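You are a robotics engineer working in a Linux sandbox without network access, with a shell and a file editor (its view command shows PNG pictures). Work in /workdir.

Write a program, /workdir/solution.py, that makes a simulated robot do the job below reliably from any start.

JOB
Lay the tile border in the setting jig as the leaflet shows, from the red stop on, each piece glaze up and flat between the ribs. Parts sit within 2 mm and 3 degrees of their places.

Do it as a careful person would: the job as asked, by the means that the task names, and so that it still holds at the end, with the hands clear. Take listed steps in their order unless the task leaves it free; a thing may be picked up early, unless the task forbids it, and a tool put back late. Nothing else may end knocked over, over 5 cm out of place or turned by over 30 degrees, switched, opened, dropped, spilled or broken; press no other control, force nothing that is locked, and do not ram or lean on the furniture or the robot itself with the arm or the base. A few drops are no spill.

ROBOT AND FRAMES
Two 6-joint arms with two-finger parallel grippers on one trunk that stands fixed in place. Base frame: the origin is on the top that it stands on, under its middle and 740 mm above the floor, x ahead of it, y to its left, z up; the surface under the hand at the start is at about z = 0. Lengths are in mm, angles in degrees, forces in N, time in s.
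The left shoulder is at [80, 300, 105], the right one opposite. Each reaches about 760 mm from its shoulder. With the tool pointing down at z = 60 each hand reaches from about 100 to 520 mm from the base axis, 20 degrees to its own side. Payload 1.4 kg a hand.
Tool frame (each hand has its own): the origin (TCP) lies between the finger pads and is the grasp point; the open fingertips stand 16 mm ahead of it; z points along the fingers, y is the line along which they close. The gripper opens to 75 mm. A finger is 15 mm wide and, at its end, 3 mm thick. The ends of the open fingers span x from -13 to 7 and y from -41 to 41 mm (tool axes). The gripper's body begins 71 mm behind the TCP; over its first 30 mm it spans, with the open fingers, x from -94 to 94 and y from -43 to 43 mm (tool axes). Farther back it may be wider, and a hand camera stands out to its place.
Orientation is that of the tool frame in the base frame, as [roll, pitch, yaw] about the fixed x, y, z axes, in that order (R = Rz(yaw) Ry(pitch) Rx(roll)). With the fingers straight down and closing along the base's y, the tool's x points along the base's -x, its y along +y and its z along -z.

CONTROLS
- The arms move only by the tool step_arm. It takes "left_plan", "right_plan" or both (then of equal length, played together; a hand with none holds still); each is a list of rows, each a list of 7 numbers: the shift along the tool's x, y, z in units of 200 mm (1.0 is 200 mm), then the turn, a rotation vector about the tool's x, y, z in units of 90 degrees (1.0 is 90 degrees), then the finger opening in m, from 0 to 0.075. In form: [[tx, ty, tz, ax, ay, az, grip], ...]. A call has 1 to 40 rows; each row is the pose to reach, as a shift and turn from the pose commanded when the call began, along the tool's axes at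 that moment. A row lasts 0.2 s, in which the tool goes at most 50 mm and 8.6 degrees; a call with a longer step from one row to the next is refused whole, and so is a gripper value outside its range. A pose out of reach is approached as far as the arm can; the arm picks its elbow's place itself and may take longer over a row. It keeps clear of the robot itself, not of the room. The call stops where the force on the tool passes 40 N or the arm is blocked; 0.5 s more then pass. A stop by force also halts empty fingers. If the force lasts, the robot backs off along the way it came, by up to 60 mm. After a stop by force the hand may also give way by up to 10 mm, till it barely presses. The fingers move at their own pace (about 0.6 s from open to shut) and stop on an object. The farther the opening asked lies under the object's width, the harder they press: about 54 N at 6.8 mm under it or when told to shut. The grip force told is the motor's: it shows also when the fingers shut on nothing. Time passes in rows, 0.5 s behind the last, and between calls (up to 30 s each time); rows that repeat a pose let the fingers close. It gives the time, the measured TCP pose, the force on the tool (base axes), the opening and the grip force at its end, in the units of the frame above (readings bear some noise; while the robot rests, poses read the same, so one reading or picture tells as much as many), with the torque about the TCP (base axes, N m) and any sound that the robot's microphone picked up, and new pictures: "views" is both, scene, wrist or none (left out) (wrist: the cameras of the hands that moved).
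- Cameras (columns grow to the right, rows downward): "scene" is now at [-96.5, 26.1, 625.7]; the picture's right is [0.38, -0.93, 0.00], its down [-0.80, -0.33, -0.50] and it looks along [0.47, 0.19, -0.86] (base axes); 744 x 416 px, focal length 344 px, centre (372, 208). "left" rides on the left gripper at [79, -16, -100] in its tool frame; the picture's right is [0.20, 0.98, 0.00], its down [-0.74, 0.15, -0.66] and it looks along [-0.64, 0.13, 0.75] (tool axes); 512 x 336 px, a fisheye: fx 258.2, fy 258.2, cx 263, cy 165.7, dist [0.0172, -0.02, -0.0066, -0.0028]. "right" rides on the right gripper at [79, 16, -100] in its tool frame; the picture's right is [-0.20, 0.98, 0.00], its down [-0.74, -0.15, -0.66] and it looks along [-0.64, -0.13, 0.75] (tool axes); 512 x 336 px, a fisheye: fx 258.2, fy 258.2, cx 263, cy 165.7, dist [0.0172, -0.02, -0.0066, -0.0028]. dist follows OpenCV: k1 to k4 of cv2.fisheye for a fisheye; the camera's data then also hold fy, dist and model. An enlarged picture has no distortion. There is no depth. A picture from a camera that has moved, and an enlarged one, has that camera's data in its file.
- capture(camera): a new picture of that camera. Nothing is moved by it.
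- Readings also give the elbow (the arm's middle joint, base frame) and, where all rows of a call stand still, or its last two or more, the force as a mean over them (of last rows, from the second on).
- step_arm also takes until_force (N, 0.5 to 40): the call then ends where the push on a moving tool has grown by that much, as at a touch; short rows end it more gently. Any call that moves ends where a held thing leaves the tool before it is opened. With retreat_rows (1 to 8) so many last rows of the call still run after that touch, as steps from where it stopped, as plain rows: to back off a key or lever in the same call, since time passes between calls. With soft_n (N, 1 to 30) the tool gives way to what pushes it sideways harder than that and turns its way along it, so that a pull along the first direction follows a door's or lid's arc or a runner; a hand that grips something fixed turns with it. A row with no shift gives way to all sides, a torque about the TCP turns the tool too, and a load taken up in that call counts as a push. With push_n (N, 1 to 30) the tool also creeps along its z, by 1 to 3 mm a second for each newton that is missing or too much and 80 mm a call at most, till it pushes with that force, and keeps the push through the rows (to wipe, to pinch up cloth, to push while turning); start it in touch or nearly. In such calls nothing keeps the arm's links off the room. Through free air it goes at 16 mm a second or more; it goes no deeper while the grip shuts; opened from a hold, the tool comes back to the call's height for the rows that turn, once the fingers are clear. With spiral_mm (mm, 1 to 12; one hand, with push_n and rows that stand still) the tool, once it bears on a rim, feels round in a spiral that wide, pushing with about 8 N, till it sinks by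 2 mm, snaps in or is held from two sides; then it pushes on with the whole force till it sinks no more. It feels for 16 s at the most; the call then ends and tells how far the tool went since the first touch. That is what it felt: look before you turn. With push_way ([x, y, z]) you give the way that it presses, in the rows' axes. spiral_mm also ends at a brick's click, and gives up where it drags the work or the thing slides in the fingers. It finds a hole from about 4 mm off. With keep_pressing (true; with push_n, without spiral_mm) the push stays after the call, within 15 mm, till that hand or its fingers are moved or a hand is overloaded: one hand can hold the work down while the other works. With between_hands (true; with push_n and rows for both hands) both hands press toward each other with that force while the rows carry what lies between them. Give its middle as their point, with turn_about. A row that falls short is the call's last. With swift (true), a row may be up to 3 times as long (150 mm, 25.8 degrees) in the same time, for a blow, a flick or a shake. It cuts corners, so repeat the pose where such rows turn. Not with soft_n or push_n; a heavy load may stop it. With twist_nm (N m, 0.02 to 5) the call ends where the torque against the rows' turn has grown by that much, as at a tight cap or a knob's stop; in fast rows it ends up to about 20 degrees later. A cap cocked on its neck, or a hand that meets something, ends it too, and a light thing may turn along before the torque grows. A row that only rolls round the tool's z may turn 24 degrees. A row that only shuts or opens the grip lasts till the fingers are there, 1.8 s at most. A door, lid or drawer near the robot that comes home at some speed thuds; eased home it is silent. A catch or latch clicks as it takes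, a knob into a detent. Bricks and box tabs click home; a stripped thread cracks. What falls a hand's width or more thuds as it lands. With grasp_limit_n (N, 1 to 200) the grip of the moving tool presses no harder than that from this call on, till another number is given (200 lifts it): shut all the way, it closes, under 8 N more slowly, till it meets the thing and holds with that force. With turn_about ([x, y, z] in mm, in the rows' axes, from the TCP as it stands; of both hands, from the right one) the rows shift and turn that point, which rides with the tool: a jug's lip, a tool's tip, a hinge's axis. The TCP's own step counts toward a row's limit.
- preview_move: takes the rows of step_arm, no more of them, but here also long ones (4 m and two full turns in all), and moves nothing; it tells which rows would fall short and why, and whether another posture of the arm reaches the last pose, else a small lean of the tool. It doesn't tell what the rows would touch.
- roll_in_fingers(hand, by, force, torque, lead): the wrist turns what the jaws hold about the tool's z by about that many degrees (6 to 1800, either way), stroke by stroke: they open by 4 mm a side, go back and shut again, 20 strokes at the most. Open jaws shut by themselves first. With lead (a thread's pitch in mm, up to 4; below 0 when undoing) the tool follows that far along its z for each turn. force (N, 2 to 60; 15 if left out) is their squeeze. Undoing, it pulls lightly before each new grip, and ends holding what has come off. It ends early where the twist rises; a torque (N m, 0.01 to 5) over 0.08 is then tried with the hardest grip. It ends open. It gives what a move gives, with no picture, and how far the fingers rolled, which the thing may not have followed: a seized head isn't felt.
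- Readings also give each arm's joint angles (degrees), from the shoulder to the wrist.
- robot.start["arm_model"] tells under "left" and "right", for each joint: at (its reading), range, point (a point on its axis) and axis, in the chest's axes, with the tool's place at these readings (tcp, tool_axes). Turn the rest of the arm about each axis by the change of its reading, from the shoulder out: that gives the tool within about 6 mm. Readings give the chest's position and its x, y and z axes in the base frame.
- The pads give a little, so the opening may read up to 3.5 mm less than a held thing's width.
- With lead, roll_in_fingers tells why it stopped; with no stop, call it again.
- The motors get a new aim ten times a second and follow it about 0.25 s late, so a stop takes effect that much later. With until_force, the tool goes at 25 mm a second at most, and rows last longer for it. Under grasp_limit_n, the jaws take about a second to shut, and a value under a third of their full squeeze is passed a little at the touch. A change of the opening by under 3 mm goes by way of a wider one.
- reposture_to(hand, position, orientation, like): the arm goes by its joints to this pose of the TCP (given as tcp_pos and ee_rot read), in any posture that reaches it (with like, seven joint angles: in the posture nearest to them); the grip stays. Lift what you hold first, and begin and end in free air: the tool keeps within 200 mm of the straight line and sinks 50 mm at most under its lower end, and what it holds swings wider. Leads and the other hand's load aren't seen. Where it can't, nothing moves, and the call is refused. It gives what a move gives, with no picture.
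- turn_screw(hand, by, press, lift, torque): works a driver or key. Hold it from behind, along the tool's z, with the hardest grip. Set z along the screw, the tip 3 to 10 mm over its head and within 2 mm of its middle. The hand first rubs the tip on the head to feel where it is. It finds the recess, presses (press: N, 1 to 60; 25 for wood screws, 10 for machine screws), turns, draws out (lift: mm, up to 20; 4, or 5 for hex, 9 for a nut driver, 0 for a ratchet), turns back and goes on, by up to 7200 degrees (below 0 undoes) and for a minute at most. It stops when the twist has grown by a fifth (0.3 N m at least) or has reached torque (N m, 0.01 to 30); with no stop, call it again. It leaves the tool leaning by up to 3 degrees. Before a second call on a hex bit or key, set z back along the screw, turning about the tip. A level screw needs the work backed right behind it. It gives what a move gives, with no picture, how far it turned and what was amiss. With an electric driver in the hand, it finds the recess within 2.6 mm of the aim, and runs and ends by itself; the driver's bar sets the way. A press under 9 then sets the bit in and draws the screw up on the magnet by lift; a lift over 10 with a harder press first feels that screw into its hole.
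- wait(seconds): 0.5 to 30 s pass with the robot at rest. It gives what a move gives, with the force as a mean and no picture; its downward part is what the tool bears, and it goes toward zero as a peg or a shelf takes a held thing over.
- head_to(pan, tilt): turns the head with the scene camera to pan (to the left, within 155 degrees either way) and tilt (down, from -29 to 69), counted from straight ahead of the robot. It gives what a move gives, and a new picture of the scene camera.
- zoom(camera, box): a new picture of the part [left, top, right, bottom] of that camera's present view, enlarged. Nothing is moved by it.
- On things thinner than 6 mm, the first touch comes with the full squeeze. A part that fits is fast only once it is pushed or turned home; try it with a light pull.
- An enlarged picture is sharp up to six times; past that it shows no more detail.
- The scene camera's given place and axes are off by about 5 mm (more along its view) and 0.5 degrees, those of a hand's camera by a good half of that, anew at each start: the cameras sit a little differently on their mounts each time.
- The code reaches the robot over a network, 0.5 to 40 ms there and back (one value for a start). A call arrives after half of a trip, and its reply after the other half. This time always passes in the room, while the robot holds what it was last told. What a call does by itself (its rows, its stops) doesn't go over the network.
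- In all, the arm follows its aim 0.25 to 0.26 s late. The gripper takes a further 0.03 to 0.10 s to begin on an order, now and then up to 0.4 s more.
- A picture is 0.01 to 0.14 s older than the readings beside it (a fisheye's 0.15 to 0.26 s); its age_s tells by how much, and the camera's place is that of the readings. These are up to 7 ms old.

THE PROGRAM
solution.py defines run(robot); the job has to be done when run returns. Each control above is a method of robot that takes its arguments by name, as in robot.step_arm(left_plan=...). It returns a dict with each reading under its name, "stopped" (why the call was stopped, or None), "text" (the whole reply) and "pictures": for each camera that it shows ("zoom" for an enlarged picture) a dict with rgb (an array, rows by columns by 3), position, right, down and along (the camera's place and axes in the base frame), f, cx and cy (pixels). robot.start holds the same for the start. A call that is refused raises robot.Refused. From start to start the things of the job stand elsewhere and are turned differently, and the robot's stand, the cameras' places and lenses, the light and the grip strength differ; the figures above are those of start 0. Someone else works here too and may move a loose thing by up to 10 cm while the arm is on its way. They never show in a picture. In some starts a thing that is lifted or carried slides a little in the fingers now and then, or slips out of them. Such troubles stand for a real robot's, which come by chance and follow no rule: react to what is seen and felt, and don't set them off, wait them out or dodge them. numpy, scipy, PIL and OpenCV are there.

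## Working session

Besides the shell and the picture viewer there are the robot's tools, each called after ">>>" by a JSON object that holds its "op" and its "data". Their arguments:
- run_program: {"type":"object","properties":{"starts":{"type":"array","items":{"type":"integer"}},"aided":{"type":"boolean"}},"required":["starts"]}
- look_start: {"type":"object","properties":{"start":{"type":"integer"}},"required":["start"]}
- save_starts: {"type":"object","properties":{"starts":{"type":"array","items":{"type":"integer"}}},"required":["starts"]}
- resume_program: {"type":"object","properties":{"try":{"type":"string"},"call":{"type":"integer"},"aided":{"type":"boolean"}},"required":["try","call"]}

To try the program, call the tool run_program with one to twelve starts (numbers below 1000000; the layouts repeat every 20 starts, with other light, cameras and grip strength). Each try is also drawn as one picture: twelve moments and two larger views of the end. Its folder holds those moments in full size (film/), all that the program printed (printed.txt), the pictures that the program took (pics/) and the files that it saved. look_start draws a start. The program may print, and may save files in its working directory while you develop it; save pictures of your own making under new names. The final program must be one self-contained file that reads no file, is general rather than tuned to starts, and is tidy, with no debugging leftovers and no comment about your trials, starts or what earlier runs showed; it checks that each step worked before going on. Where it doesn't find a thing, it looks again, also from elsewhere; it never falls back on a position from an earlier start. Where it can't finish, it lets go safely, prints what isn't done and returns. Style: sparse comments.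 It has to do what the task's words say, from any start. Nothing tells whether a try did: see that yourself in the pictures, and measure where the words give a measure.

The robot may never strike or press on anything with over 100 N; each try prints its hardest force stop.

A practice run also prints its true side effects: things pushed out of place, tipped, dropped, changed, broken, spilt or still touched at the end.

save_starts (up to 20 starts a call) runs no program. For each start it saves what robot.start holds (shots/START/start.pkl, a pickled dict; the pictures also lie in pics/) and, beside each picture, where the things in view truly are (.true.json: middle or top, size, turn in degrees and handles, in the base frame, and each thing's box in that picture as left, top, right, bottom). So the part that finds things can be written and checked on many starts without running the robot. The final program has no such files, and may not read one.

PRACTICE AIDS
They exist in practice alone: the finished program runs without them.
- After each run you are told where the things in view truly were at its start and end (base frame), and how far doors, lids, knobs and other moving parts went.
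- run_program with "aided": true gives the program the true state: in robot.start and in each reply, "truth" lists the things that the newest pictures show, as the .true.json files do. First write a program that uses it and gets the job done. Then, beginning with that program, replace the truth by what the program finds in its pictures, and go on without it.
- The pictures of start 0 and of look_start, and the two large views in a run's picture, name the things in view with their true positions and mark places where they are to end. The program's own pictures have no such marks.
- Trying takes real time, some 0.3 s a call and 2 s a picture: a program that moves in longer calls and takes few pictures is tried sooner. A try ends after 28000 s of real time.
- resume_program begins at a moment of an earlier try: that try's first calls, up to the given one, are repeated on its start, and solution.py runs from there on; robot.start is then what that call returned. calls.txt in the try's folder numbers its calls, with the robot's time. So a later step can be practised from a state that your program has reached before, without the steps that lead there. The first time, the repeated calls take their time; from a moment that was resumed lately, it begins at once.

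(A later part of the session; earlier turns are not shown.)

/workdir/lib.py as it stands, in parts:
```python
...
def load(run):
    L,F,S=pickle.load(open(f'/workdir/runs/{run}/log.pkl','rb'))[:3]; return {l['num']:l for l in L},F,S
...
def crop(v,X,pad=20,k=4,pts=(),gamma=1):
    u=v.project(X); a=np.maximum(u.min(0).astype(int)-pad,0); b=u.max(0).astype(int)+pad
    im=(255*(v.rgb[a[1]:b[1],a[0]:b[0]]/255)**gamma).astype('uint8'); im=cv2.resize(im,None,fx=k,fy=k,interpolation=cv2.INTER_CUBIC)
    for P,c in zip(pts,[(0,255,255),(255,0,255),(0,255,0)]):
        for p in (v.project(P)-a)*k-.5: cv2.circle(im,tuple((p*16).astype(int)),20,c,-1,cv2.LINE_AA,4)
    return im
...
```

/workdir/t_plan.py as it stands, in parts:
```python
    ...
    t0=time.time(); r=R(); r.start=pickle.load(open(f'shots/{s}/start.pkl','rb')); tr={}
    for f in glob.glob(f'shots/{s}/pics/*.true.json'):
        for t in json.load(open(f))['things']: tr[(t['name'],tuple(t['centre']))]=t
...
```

View /workdir/runs/034_start1018/film.png

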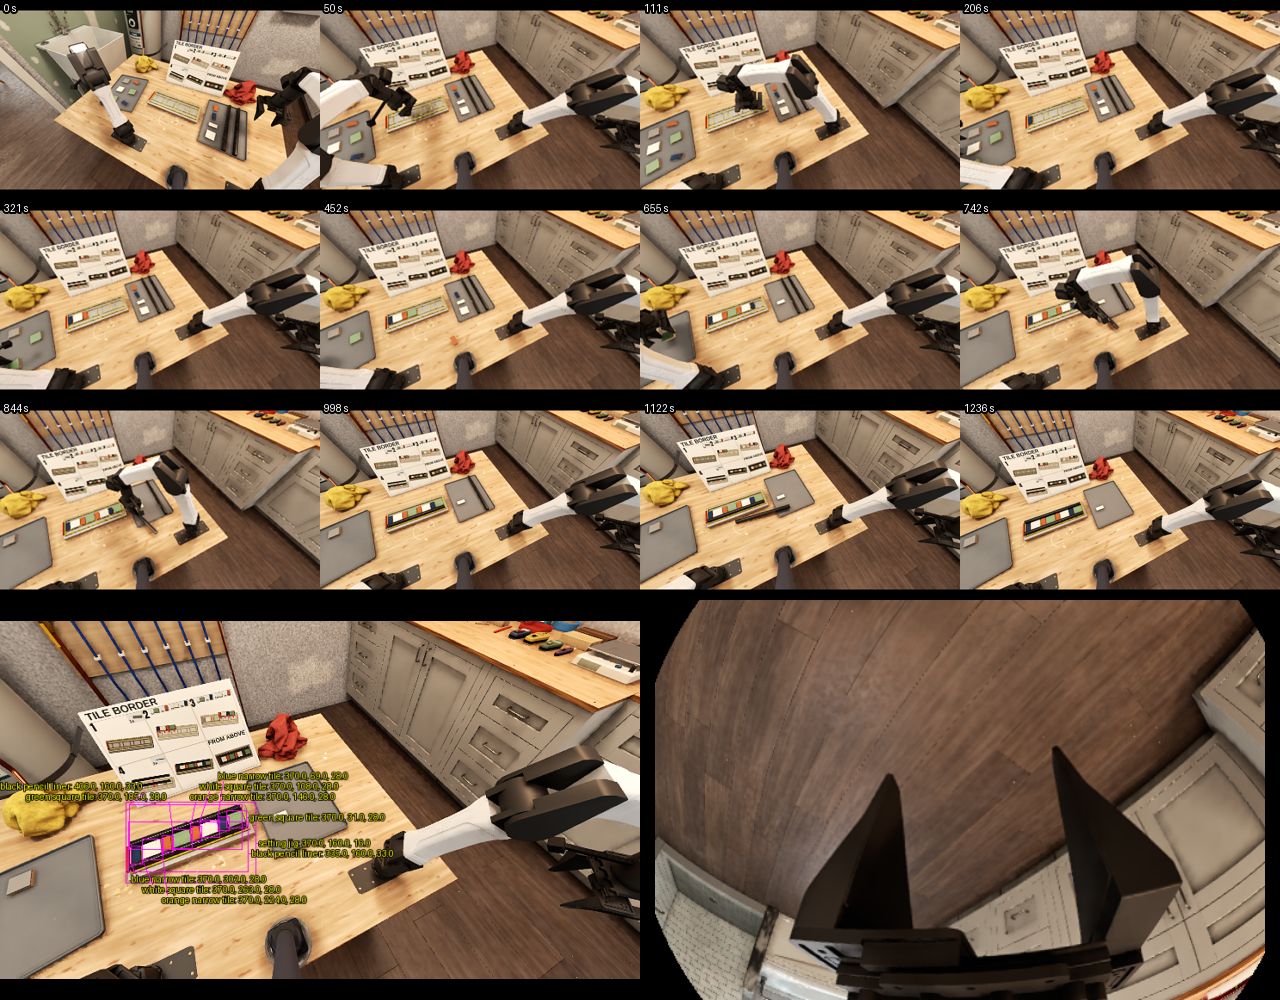

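```bash
cd /workdir && cmp solution.py keep/clean_034.py && echo same && wc -l solution.py && python3 -m py_compile solution.py && echo compiles && grep -n "open(\|np.load\|pickle\|imread\|imwrite\|truth" solution.py | head; ls runs | tail -30
```

```text
same
1827 solution.py
compiles
028_start1009
029_start1000
030_start110
030_start111
030_start112
030_start113
030_start114
030_start115
031_start110
031_start111
031_start115
031_start116
032_start120
032_start123
033_start126
033_start129
033_start131
033_start135
033_start136
033_start138
034_start1010
034_start1011
034_start1012
034_start1013
034_start1014
034_start1015
034_start1016
034_start1017
034_start1018
034_start1019
```

```bash
cd /workdir && cat check_end.py; ls shots; sed -n 1,120p solution.py
```

```text
import numpy as np,sys
order='bN wS oN gS oN wS bN gS'.split(); X=[-142.4,-103.5,-64.6,-25.7,13.2,52.1,91.0,129.9]
slots=[(k,x,0,28) for k,x in zip(order,X)]+[('L',0,s*35.4,33) for s in(-1,1)]
names='bN wS oN gS oN wS bN gS L L'.split()
for line in sys.stdin:
    s,j,rest=line.split('|'); jx,jy,ja=map(float,j.split()); P=np.array([[float(v) for v in p.split()] for p in rest.split(';')])
    c,sn=np.cos(np.radians(ja)),np.sin(np.radians(ja)); used=set(); dmax=amax=0; flat=True
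    for n,(x,y,z,a) in zip(names,P):
        u,v=c*(x-jx)+sn*(y-jy),-sn*(x-jx)+c*(y-jy)
        d,i=min((np.hypot(u-sx,v-sy),i) for i,(k,sx,sy,_) in enumerate(slots) if k==n); used.add(i); flat&=z==slots[i][3]
        q=90 if n.endswith('S') else 180; dmax=max(dmax,d); amax=max(amax,abs((a-ja+q/2)%q-q/2))
    print(s,'slots',len(used),'seated',flat,'worst %.1f mm %.0f deg'%(dmax,amax))
0
1
10
11
12
13
14
15
16
17
18
19
2
3
4
5
6
7
8
9
"""Lays the tile border in the setting jig.

The head camera finds the jig and the pieces. Each arm calibrates itself on the jig's ribs, and the hand cameras
measure every grasp and every placement. Pieces out of the laying arm's reach are passed over by way of the table.
Lengths are in mm, angles in radians.
"""
import itertools
from contextlib import suppress
from dataclasses import dataclass

import cv2
import numpy as np
from scipy import ndimage
from scipy.linalg import block_diag
from scipy.spatial import ConvexHull
from scipy.spatial.transform import Rotation

DEG = np.pi / 180
inv = np.linalg.inv
norm = np.linalg.norm

# The leaflet's order from the red stop on; the two liners follow.
BORDER = [("blue", "narrow"), ("white", "square"), ("orange", "narrow"), ("green", "square"),
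          ("orange", "narrow"), ("white", "square"), ("blue", "narrow"), ("green", "square"),
          ("black", "liner"), ("black", "liner")]
SIZE = {"narrow": (23, 48, 12), "square": (48, 48, 12), "liner": (308, 16, 22),
        "upturned narrow": (23, 48, 12), "standing narrow": (12, 48, 23), "fallen liner": (308, 22, 16)}
OVERTURNED = ("upturned narrow", "standing narrow")
JOINT = 3.4
JIG_SIZE = (340, 124, 31)
JIG_FLOOR = 22.0
TRAY_FLOOR = 4.0
BOUNDS = np.cumsum([0] + [SIZE[form][0] + JOINT for _, form in BORDER[:8]])
BOUNDS = BOUNDS - BOUNDS[-1] / 2
SLOTS = [(x, 0, 0) for x in (BOUNDS[1:] + BOUNDS[:-1]) / 2] + [(0, s * (32 + JOINT), 0) for s in (-1, 1)]


# ---------------------------------------------------------------- geometry

def shift(x=0.0, y=0.0, z=0.0):
    T = np.eye(4)
    T[:3, 3] = x, y, z
    return T


def turn(axis, angle):
    T = np.eye(4)
    i, j = (axis + 1) % 3, (axis + 2) % 3
    T[i, i] = T[j, j] = np.cos(angle)
    T[j, i] = np.sin(angle)
    T[i, j] = -T[j, i]
    return T


def flat_pose(x, y, z, yaw):
    return shift(x, y, z) @ turn(2, yaw)


def from_vector(v):
    T = shift(*v[:3])
    T[:3, :3] = Rotation.from_rotvec(v[3:]).as_matrix()
    return T


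def to_vector(T):
    return np.r_[T[:3, 3], Rotation.from_matrix(T[:3, :3]).as_rotvec()]


def apply(T, X):
    return np.asarray(X, float) @ T[:3, :3].T + T[:3, 3]


def yaw_of(T):
    return np.arctan2(T[1, 0], T[0, 0])


def pose_distance(A, B):
    return norm(to_vector(inv(A) @ B) * np.repeat([1, 150], 3))


def spread(xy, z, tilt, yaw):
    """Standard deviations of a pose, the angles given in degrees."""
    return np.array([xy, xy, z, tilt * DEG, tilt * DEG, yaw * DEG])


def corners(T, size):
    return apply(T, [(i * size[0] / 2, j * size[1] / 2, 0) for i in (-1, 1) for j in (-1, 1)])


def box_distance(T, size, X):
    """Distance, seen from above, from the points X to a box."""
    local = (np.asarray(X)[..., :2] - T[:2, 3]) @ turn(2, yaw_of(T))[:2, :2]
    return norm(np.maximum(abs(local) - np.array(size[:2]) / 2, 0), axis=-1)


# ---------------------------------------------------------------- pictures and edge models

ANY, YELLOW, DARK = range(3)
TILE_BEVEL, GLAZE_LINE = 0.9, 9.8
MIRRORING, GRAZE = 0.4, 0.78


class View:
    """An undistorted picture and its camera's pose."""

    def __init__(self, picture, pose=None):
        self.rgb = picture["rgb"].astype(np.float32)
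        self.f, self.centre = picture["f"], np.array([picture["cx"], picture["cy"]])
        self.pose = camera_pose(picture) if pose is None else pose
        self.blocked = np.zeros(self.rgb.shape[:2], np.uint8)

    def project(self, X):
        c = apply(inv(self.pose), X)
        return c[..., :2] / np.maximum(c[..., 2:], 1e-3) * self.f + self.centre

    def sample(self, image, pixels):
        """Values of the image at the pixels, and which of these lie inside it."""
        p = (pixels - 0.5).astype(np.float32)
        inside = ((p >= 0) & (p <= np.array(image.shape[1::-1]) - 1)).all(-1)
        rows = p.reshape(-1, p.shape[-2], 2)
```

```bash
cd /workdir && ls shots/0 shots/0/pics; python3 - <<'E'
import json,glob
f=glob.glob('shots/0/pics/*scene*.true.json')[0]
d=json.load(open(f))
print(json.dumps(d)[:3500])
E
ls runs/034_start1010 runs/034_start1010/pics | head -40; ls runs/028_start1000
```

```text
shots/0:
pics
start.pkl

shots/0/pics:
000_left.json
000_left.png
000_left.true.json
000_right.json
000_right.png
000_right.true.json
000_scene.json
000_scene.png
000_scene.true.json
{"time_s": 0.0, "things": [{"name": "setting jig", "centre": [270.0, 210.0, 16.0], "size": [336.0, 124.0, 31.0], "yaw": -90.0, "tilt": 0, "foot_top_z": [0.0, 31.0], "box": [279, 142, 440, 241]}, {"name": "blue narrow tile", "centre": [176.0, 543.0, 10.0], "size": [23.0, 48.0, 12.0], "yaw": 31.0, "tilt": 0, "foot_top_z": [4.0, 16.0], "box": [186, 167, 212, 181]}, {"name": "white square tile", "centre": [271.0, 617.0, 10.0], "size": [48.0, 48.0, 12.0], "yaw": -117.0, "tilt": 0, "foot_top_z": [4.0, 16.0], "box": [183, 122, 212, 146]}, {"name": "orange narrow tile", "centre": [371.0, -56.0, 10.0], "size": [23.0, 48.0, 12.0], "yaw": -89.0, "tilt": 0, "foot_top_z": [4.0, 16.0], "box": [481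, 180, 497, 203]}, {"name": "green square tile", "centre": [179.0, 635.0, 10.0], "size": [48.0, 48.0, 12.0], "yaw": 26.0, "tilt": 0, "foot_top_z": [4.0, 16.0], "box": [151, 150, 180, 171]}, {"name": "orange narrow tile", "centre": [366.0, 526.0, 10.0], "size": [23.0, 48.0, 12.0], "yaw": -92.0, "tilt": 0, "foot_top_z": [4.0, 16.0]}, {"name": "white square tile", "centre": [171.0, -54.0, 10.0], "size": [48.0, 48.0, 12.0], "yaw": -94.0, "tilt": 0, "foot_top_z": [4.0, 16.0], "box": [448, 258, 482, 292]}, {"name": "blue narrow tile", "centre": [301.0, -54.0, 10.0], "size": [23.0, 48.0, 12.0], "yaw": -87.0, "tilt": 0, "foot_top_z": [4.0, 16.0], "box": [473, 205, 489, 230]}, {"name": "green square tile", "centre": [271.0, 531.0, 10.0], "size": [48.0, 48.0, 12.0], "yaw": -91.0, "tilt": 0, "foot_top_z": [4.0, 16.0], "box": [213, 133, 233, 156]}, {"name": "black pencil liner", "centre": [269.0, -131.0, 15.0], "size": [308.0, 16.0, 22.0], "yaw": -1.0, "tilt": 0, "foot_top_z": [4.0, 26.0], "box": [492, 179, 536, 320]}, {"name": "black pencil liner", "centre": [268.0, -185.0, 15.0], "size": [308.0, 16.0, 22.0], "yaw": -1.0, "tilt": 0, "foot_top_z": [4.0, 26.0], "box": [523, 188, 562, 333]}, {"name": "tile border leaflet", "centre": [590.0, 255.0, 133.0], "size": [420.0, 193.0, 265.0], "yaw": -91.0, "tilt": 0, "foot_top_z": [0.0, 265.0], "box": [300, 0, 505, 141]}, {"name": "red t-shirt", "centre": [570.0, -181.0, 34.0], "corners": [[545.0, -272.0, 19.0], [661.0, -206.0, 52.0], [545.0, -67.0, 6.0], [471.0, -185.0, 2.0]], "top_z": 114.0, "box": [509, 95, 606, 177]}, {"name": "grey trim tray", "centre": [270.0, -119.0, 7.0], "size": [240.0, 320.0, 13.0], "yaw": -91.0, "tilt": 0, "foot_top_z": [0.0, 13.0], "box": [426, 163, 582, 346]}, {"name": "white narrow tile", "centre": [237.0, -58.0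, 10.0], "size": [23.0, 48.0, 12.0], "yaw": -1.0, "tilt": 0, "foot_top_z": [4.0, 16.0], "box": [461, 235, 489, 256]}, {"name": "grey tile tray", "centre": [271.0, 581.0, 7.0], "size": [240.0, 320.0, 13.0], "yaw": -90.0, "tilt": 0, "foot_top_z": [0.0, 13.0], "box": [123, 82, 288, 210]}]}
runs/034_start1010:
calls.txt
film
film.png
pics
printed.txt
solution.py

runs/034_start1010/pics:
000_left.json
000_left.png
000_right.json
000_right.png
000_scene.json
000_scene.png
009_scene.json
009_scene.png
010_zoom.json
010_zoom.png
011_zoom.json
011_zoom.png
012_scene.json
012_scene.png
013_zoom.json
013_zoom.png
014_zoom.json
014_zoom.png
015_zoom.json
015_zoom.png
019_zoom.json
019_zoom.png
023_zoom.json
023_zoom.png
027_zoom.json
027_zoom.png
031_zoom.json
031_zoom.png
035_zoom.json
035_zoom.png
038_zoom.json
calls.txt
film
film.png
pics
printed.txt
solution.py
```

```bash
cd /workdir && python3 - <<'E'
import json,glob,numpy as np,cv2
from PIL import Image
tiles=[]
for s in range(20):
    run=f'runs/028_start{1000+s}' if s<10 else f'runs/034_start{1000+s}'
    L=None
    for f in glob.glob(f'shots/{s}/pics/*.true.json'):
        for t in json.load(open(f))['things']:
            if 'leaflet' in t['name']: L=t
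    best=None
    if L is None: print(s,'no leaflet truth'); tiles.append(np.zeros((260,400,3),np.uint8)); continue
    c=np.array(L['centre']); a=np.radians(L['yaw'])
    ex=np.array([np.cos(a),np.sin(a),0]); ey=np.array([-np.sin(a),np.cos(a),0])
    P=np.array([c+i*210*ex+j*96*ey+np.array([0,0,k*132]) for i in(-1,1) for j in(-1,1) for k in(-1,1)])
    for jf in glob.glob(f'shots/{s}/pics/000_scene.json')+sorted(glob.glob(run+'/pics/*_scene.json'))[:4]:
        d=json.load(open(jf)); im=np.array(Image.open(jf[:-5]+'.png').convert('RGB'))
        d=d.get('camera',d)
        try:
            R=np.array([d['right'],d['down'],d['along']]); q=(P-np.array(d['position']))@R.T
        except Exception as e:
            print(d); raise
        uv=q[:,:2]/q[:,2:]*d['f']+[d['cx'],d['cy']]
        lo=np.maximum(uv.min(0),0).astype(int); hi=np.minimum(uv.max(0),im.shape[1::-1]).astype(int)
        area=np.prod(np.maximum(hi-lo,0))/np.prod(uv.max(0)-uv.min(0))
        if best is None or area>best[0]+.02: best=(area,im[lo[1]:hi[1],lo[0]:hi[0]])
    t=cv2.resize(best[1],(400,260),interpolation=cv2.INTER_CUBIC)
    cv2.putText(t,str(s),(5,250),0,.9,(255,0,255),2); tiles.append(t)
M=np.vstack([np.hstack(tiles[i:i+4]) for i in range(0,20,4)])
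Image.fromarray(M).save('/tmp/leaflets_all.png')
E
```

```text
1 no leaflet truth
2 no leaflet truth
3 no leaflet truth
5 no leaflet truth
6 no leaflet truth
8 no leaflet truth
9 no leaflet truth
10 no leaflet truth
11 no leaflet truth
12 no leaflet truth
14 no leaflet truth
15 no leaflet truth
17 no leaflet truth
18 no leaflet truth
19 no leaflet truth
```

```bash
cd /workdir && python3 - <<'E'
import json,glob,numpy as np,cv2
from PIL import Image
tiles=[]
for s in range(20):
    t=np.array(Image.open(f'shots/{s}/pics/000_scene.png').convert('RGB'))
    t=cv2.resize(t,(496,277),interpolation=cv2.INTER_AREA)
    cv2.putText(t,str(s),(5,270),0,.9,(255,0,255),2); tiles.append(t)
M=np.vstack([np.hstack(tiles[i:i+4]) for i in range(0,20,4)])
Image.fromarray(M).save('/tmp/scenes_all.png')
E
grep -l -i leaflet runs/034_*/printed.txt | head; ls /tmp/*leaf* *leaf* 2>/dev/null
```

```text
/tmp/leaflets_all.png
```

View /tmp/scenes_all.png

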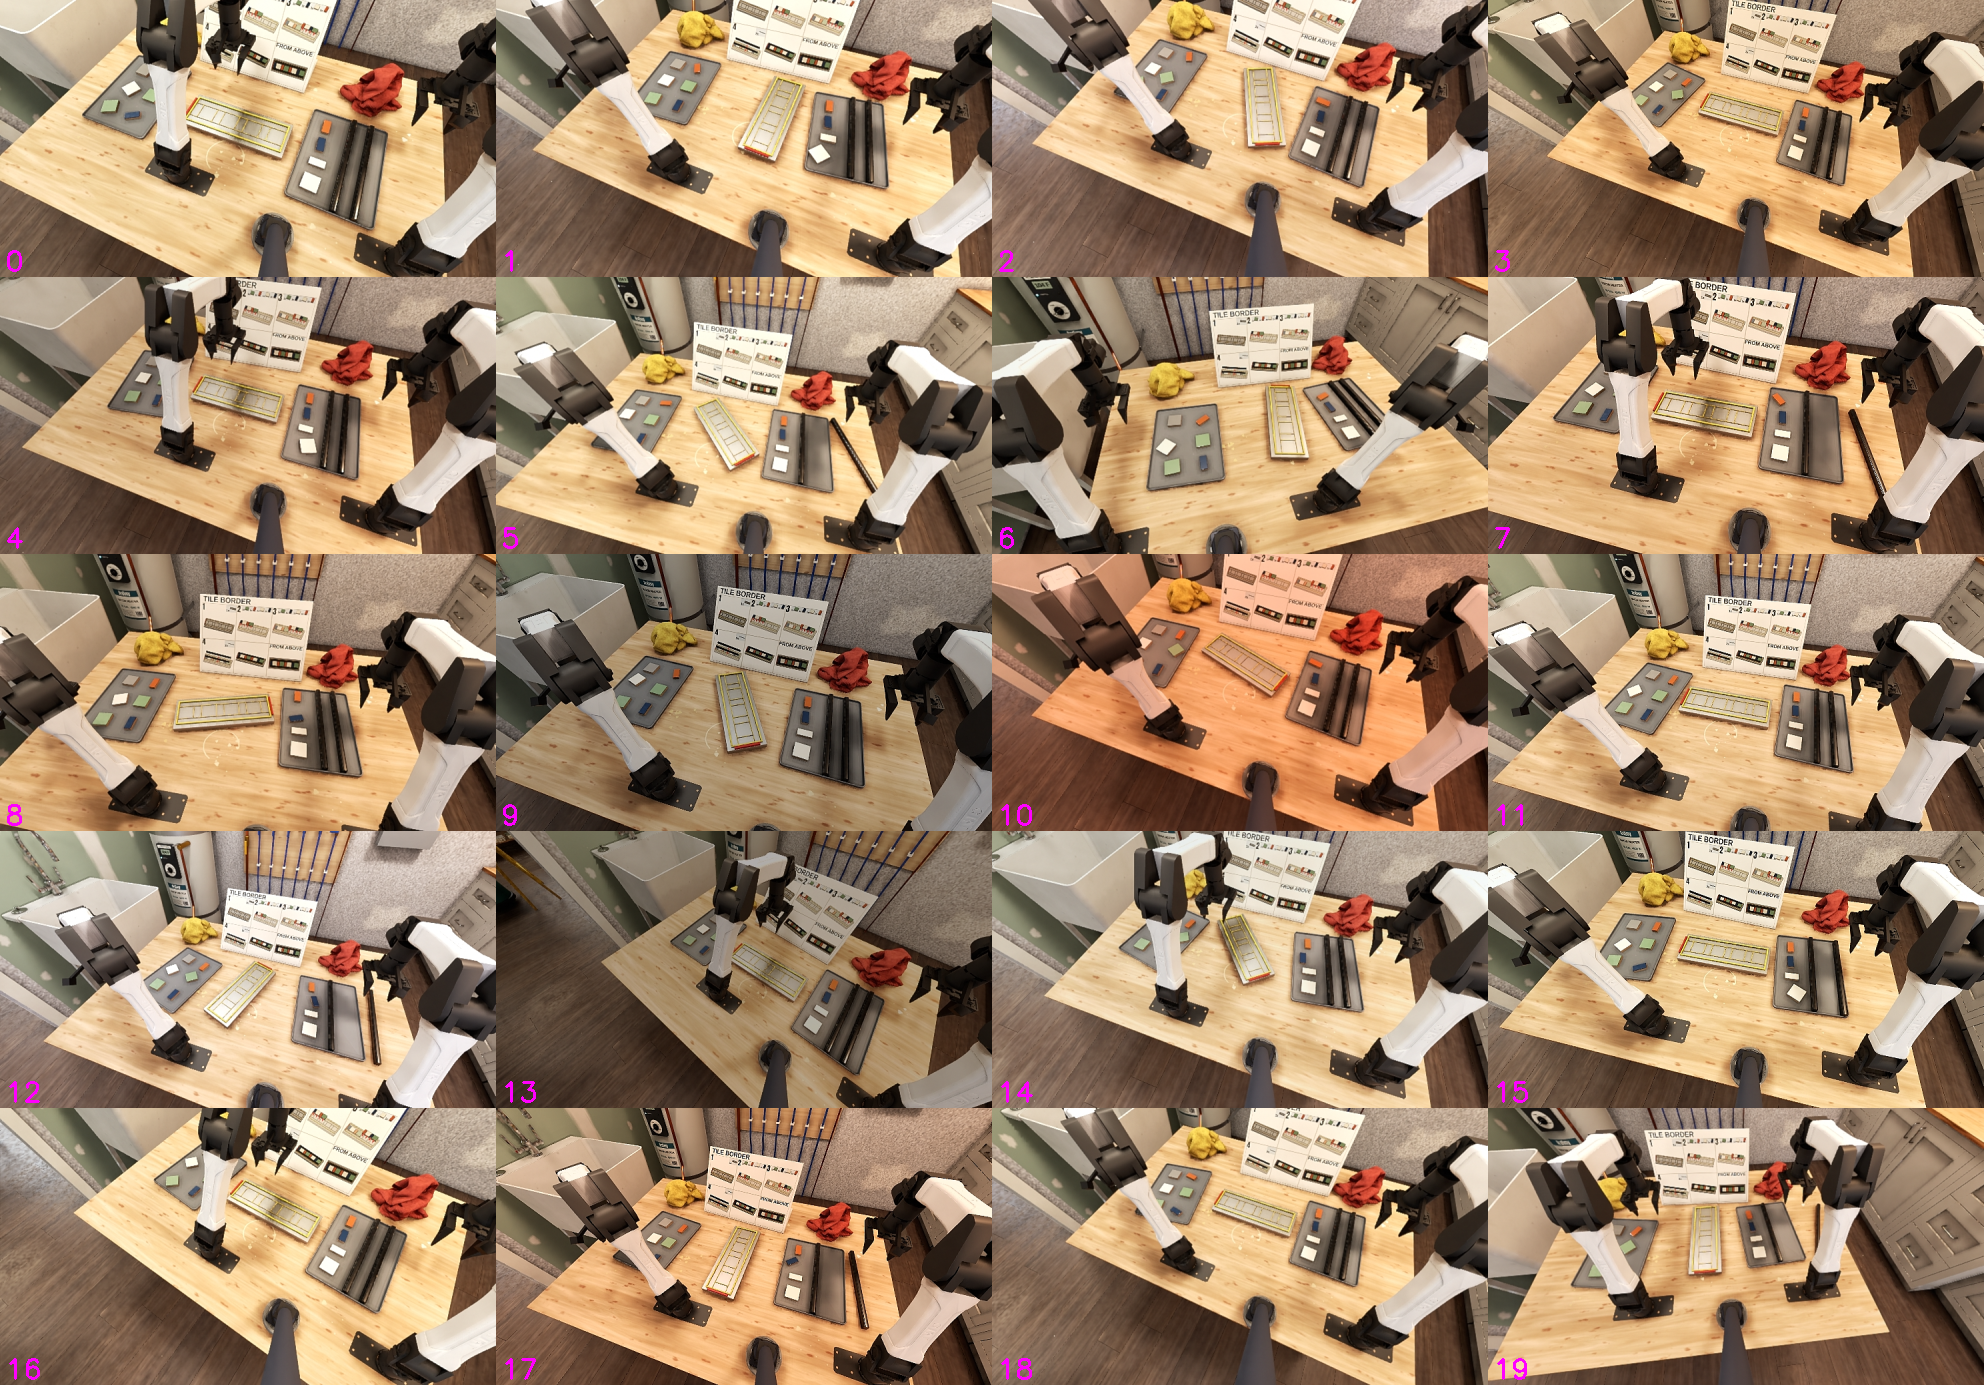

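```bash
cd /workdir && python3 - <<'E'
import numpy as np,cv2
from PIL import Image
C=[(290,70),(815,63),(1307,62),(1798,75),(287,353),(762,389),(1294,371),(1758,364),(285,663),(794,662),(1304,622),(1787,664),(288,952),(817,950),(1285,905),(1767,917),(343,1191),(773,1213),(1313,1187),(1731,1189)]
tiles=[]
for s,(x,y) in enumerate(C):
    x=int((x-496*(s%4))*1.5); y=int((y-277*(s//4))*1.5)
    t=np.array(Image.open(f'shots/{s}/pics/000_scene.png').convert('RGB'))[y-20:y+20,x-36:x+36].astype(np.float32)
    w=np.percentile(t.reshape(-1,3),85,axis=0); t=np.clip(t/w,0,1)**.7*255
    t=cv2.resize(t.astype(np.uint8),(468,260),interpolation=cv2.INTER_LANCZOS4)
    cv2.putText(t,str(s),(5,250),0,.9,(255,0,255),2); tiles.append(t)
Image.fromarray(np.vstack([np.hstack(tiles[i:i+4]) for i in range(0,20,4)])).save('/tmp/leaflet_panels.png')
E
```

```text
(no output)
```

View /tmp/leaflet_panels.png

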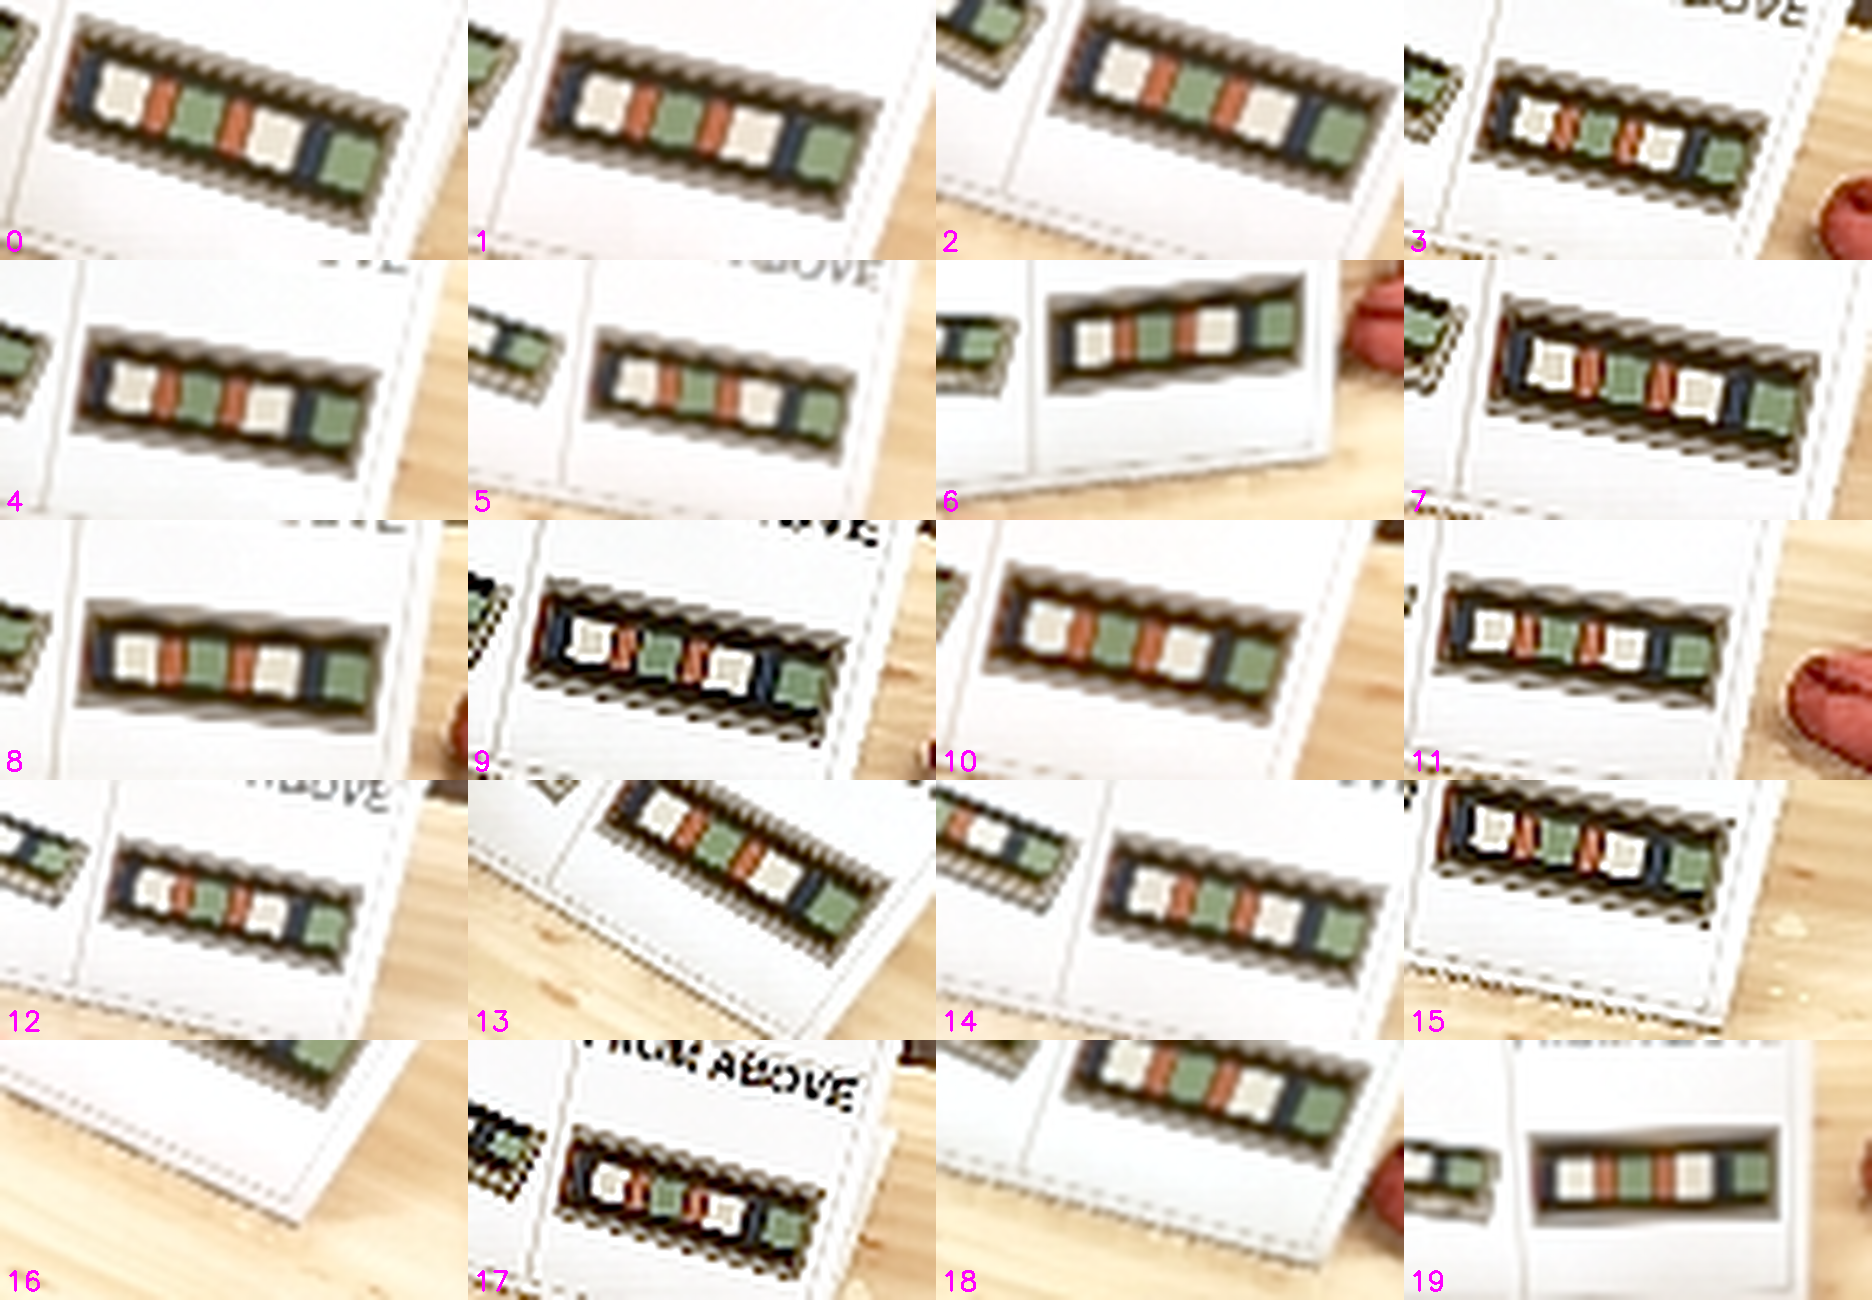

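```bash
cd /workdir && python3 - <<'E'
from PIL import Image
Image.open('shots/16/pics/000_scene.png').convert('RGB').crop((465,65,555,125)).resize((720,480),Image.LANCZOS).save('/tmp/leaflet_16.png')
E
cmp solution.py runs/034_start1019/solution.py && echo "same as the tried file"
```

```text
same as the tried file
```

View /tmp/leaflet_16.png

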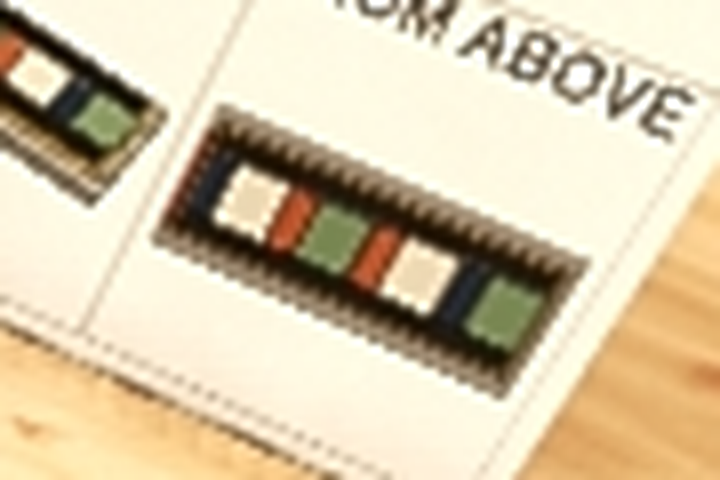

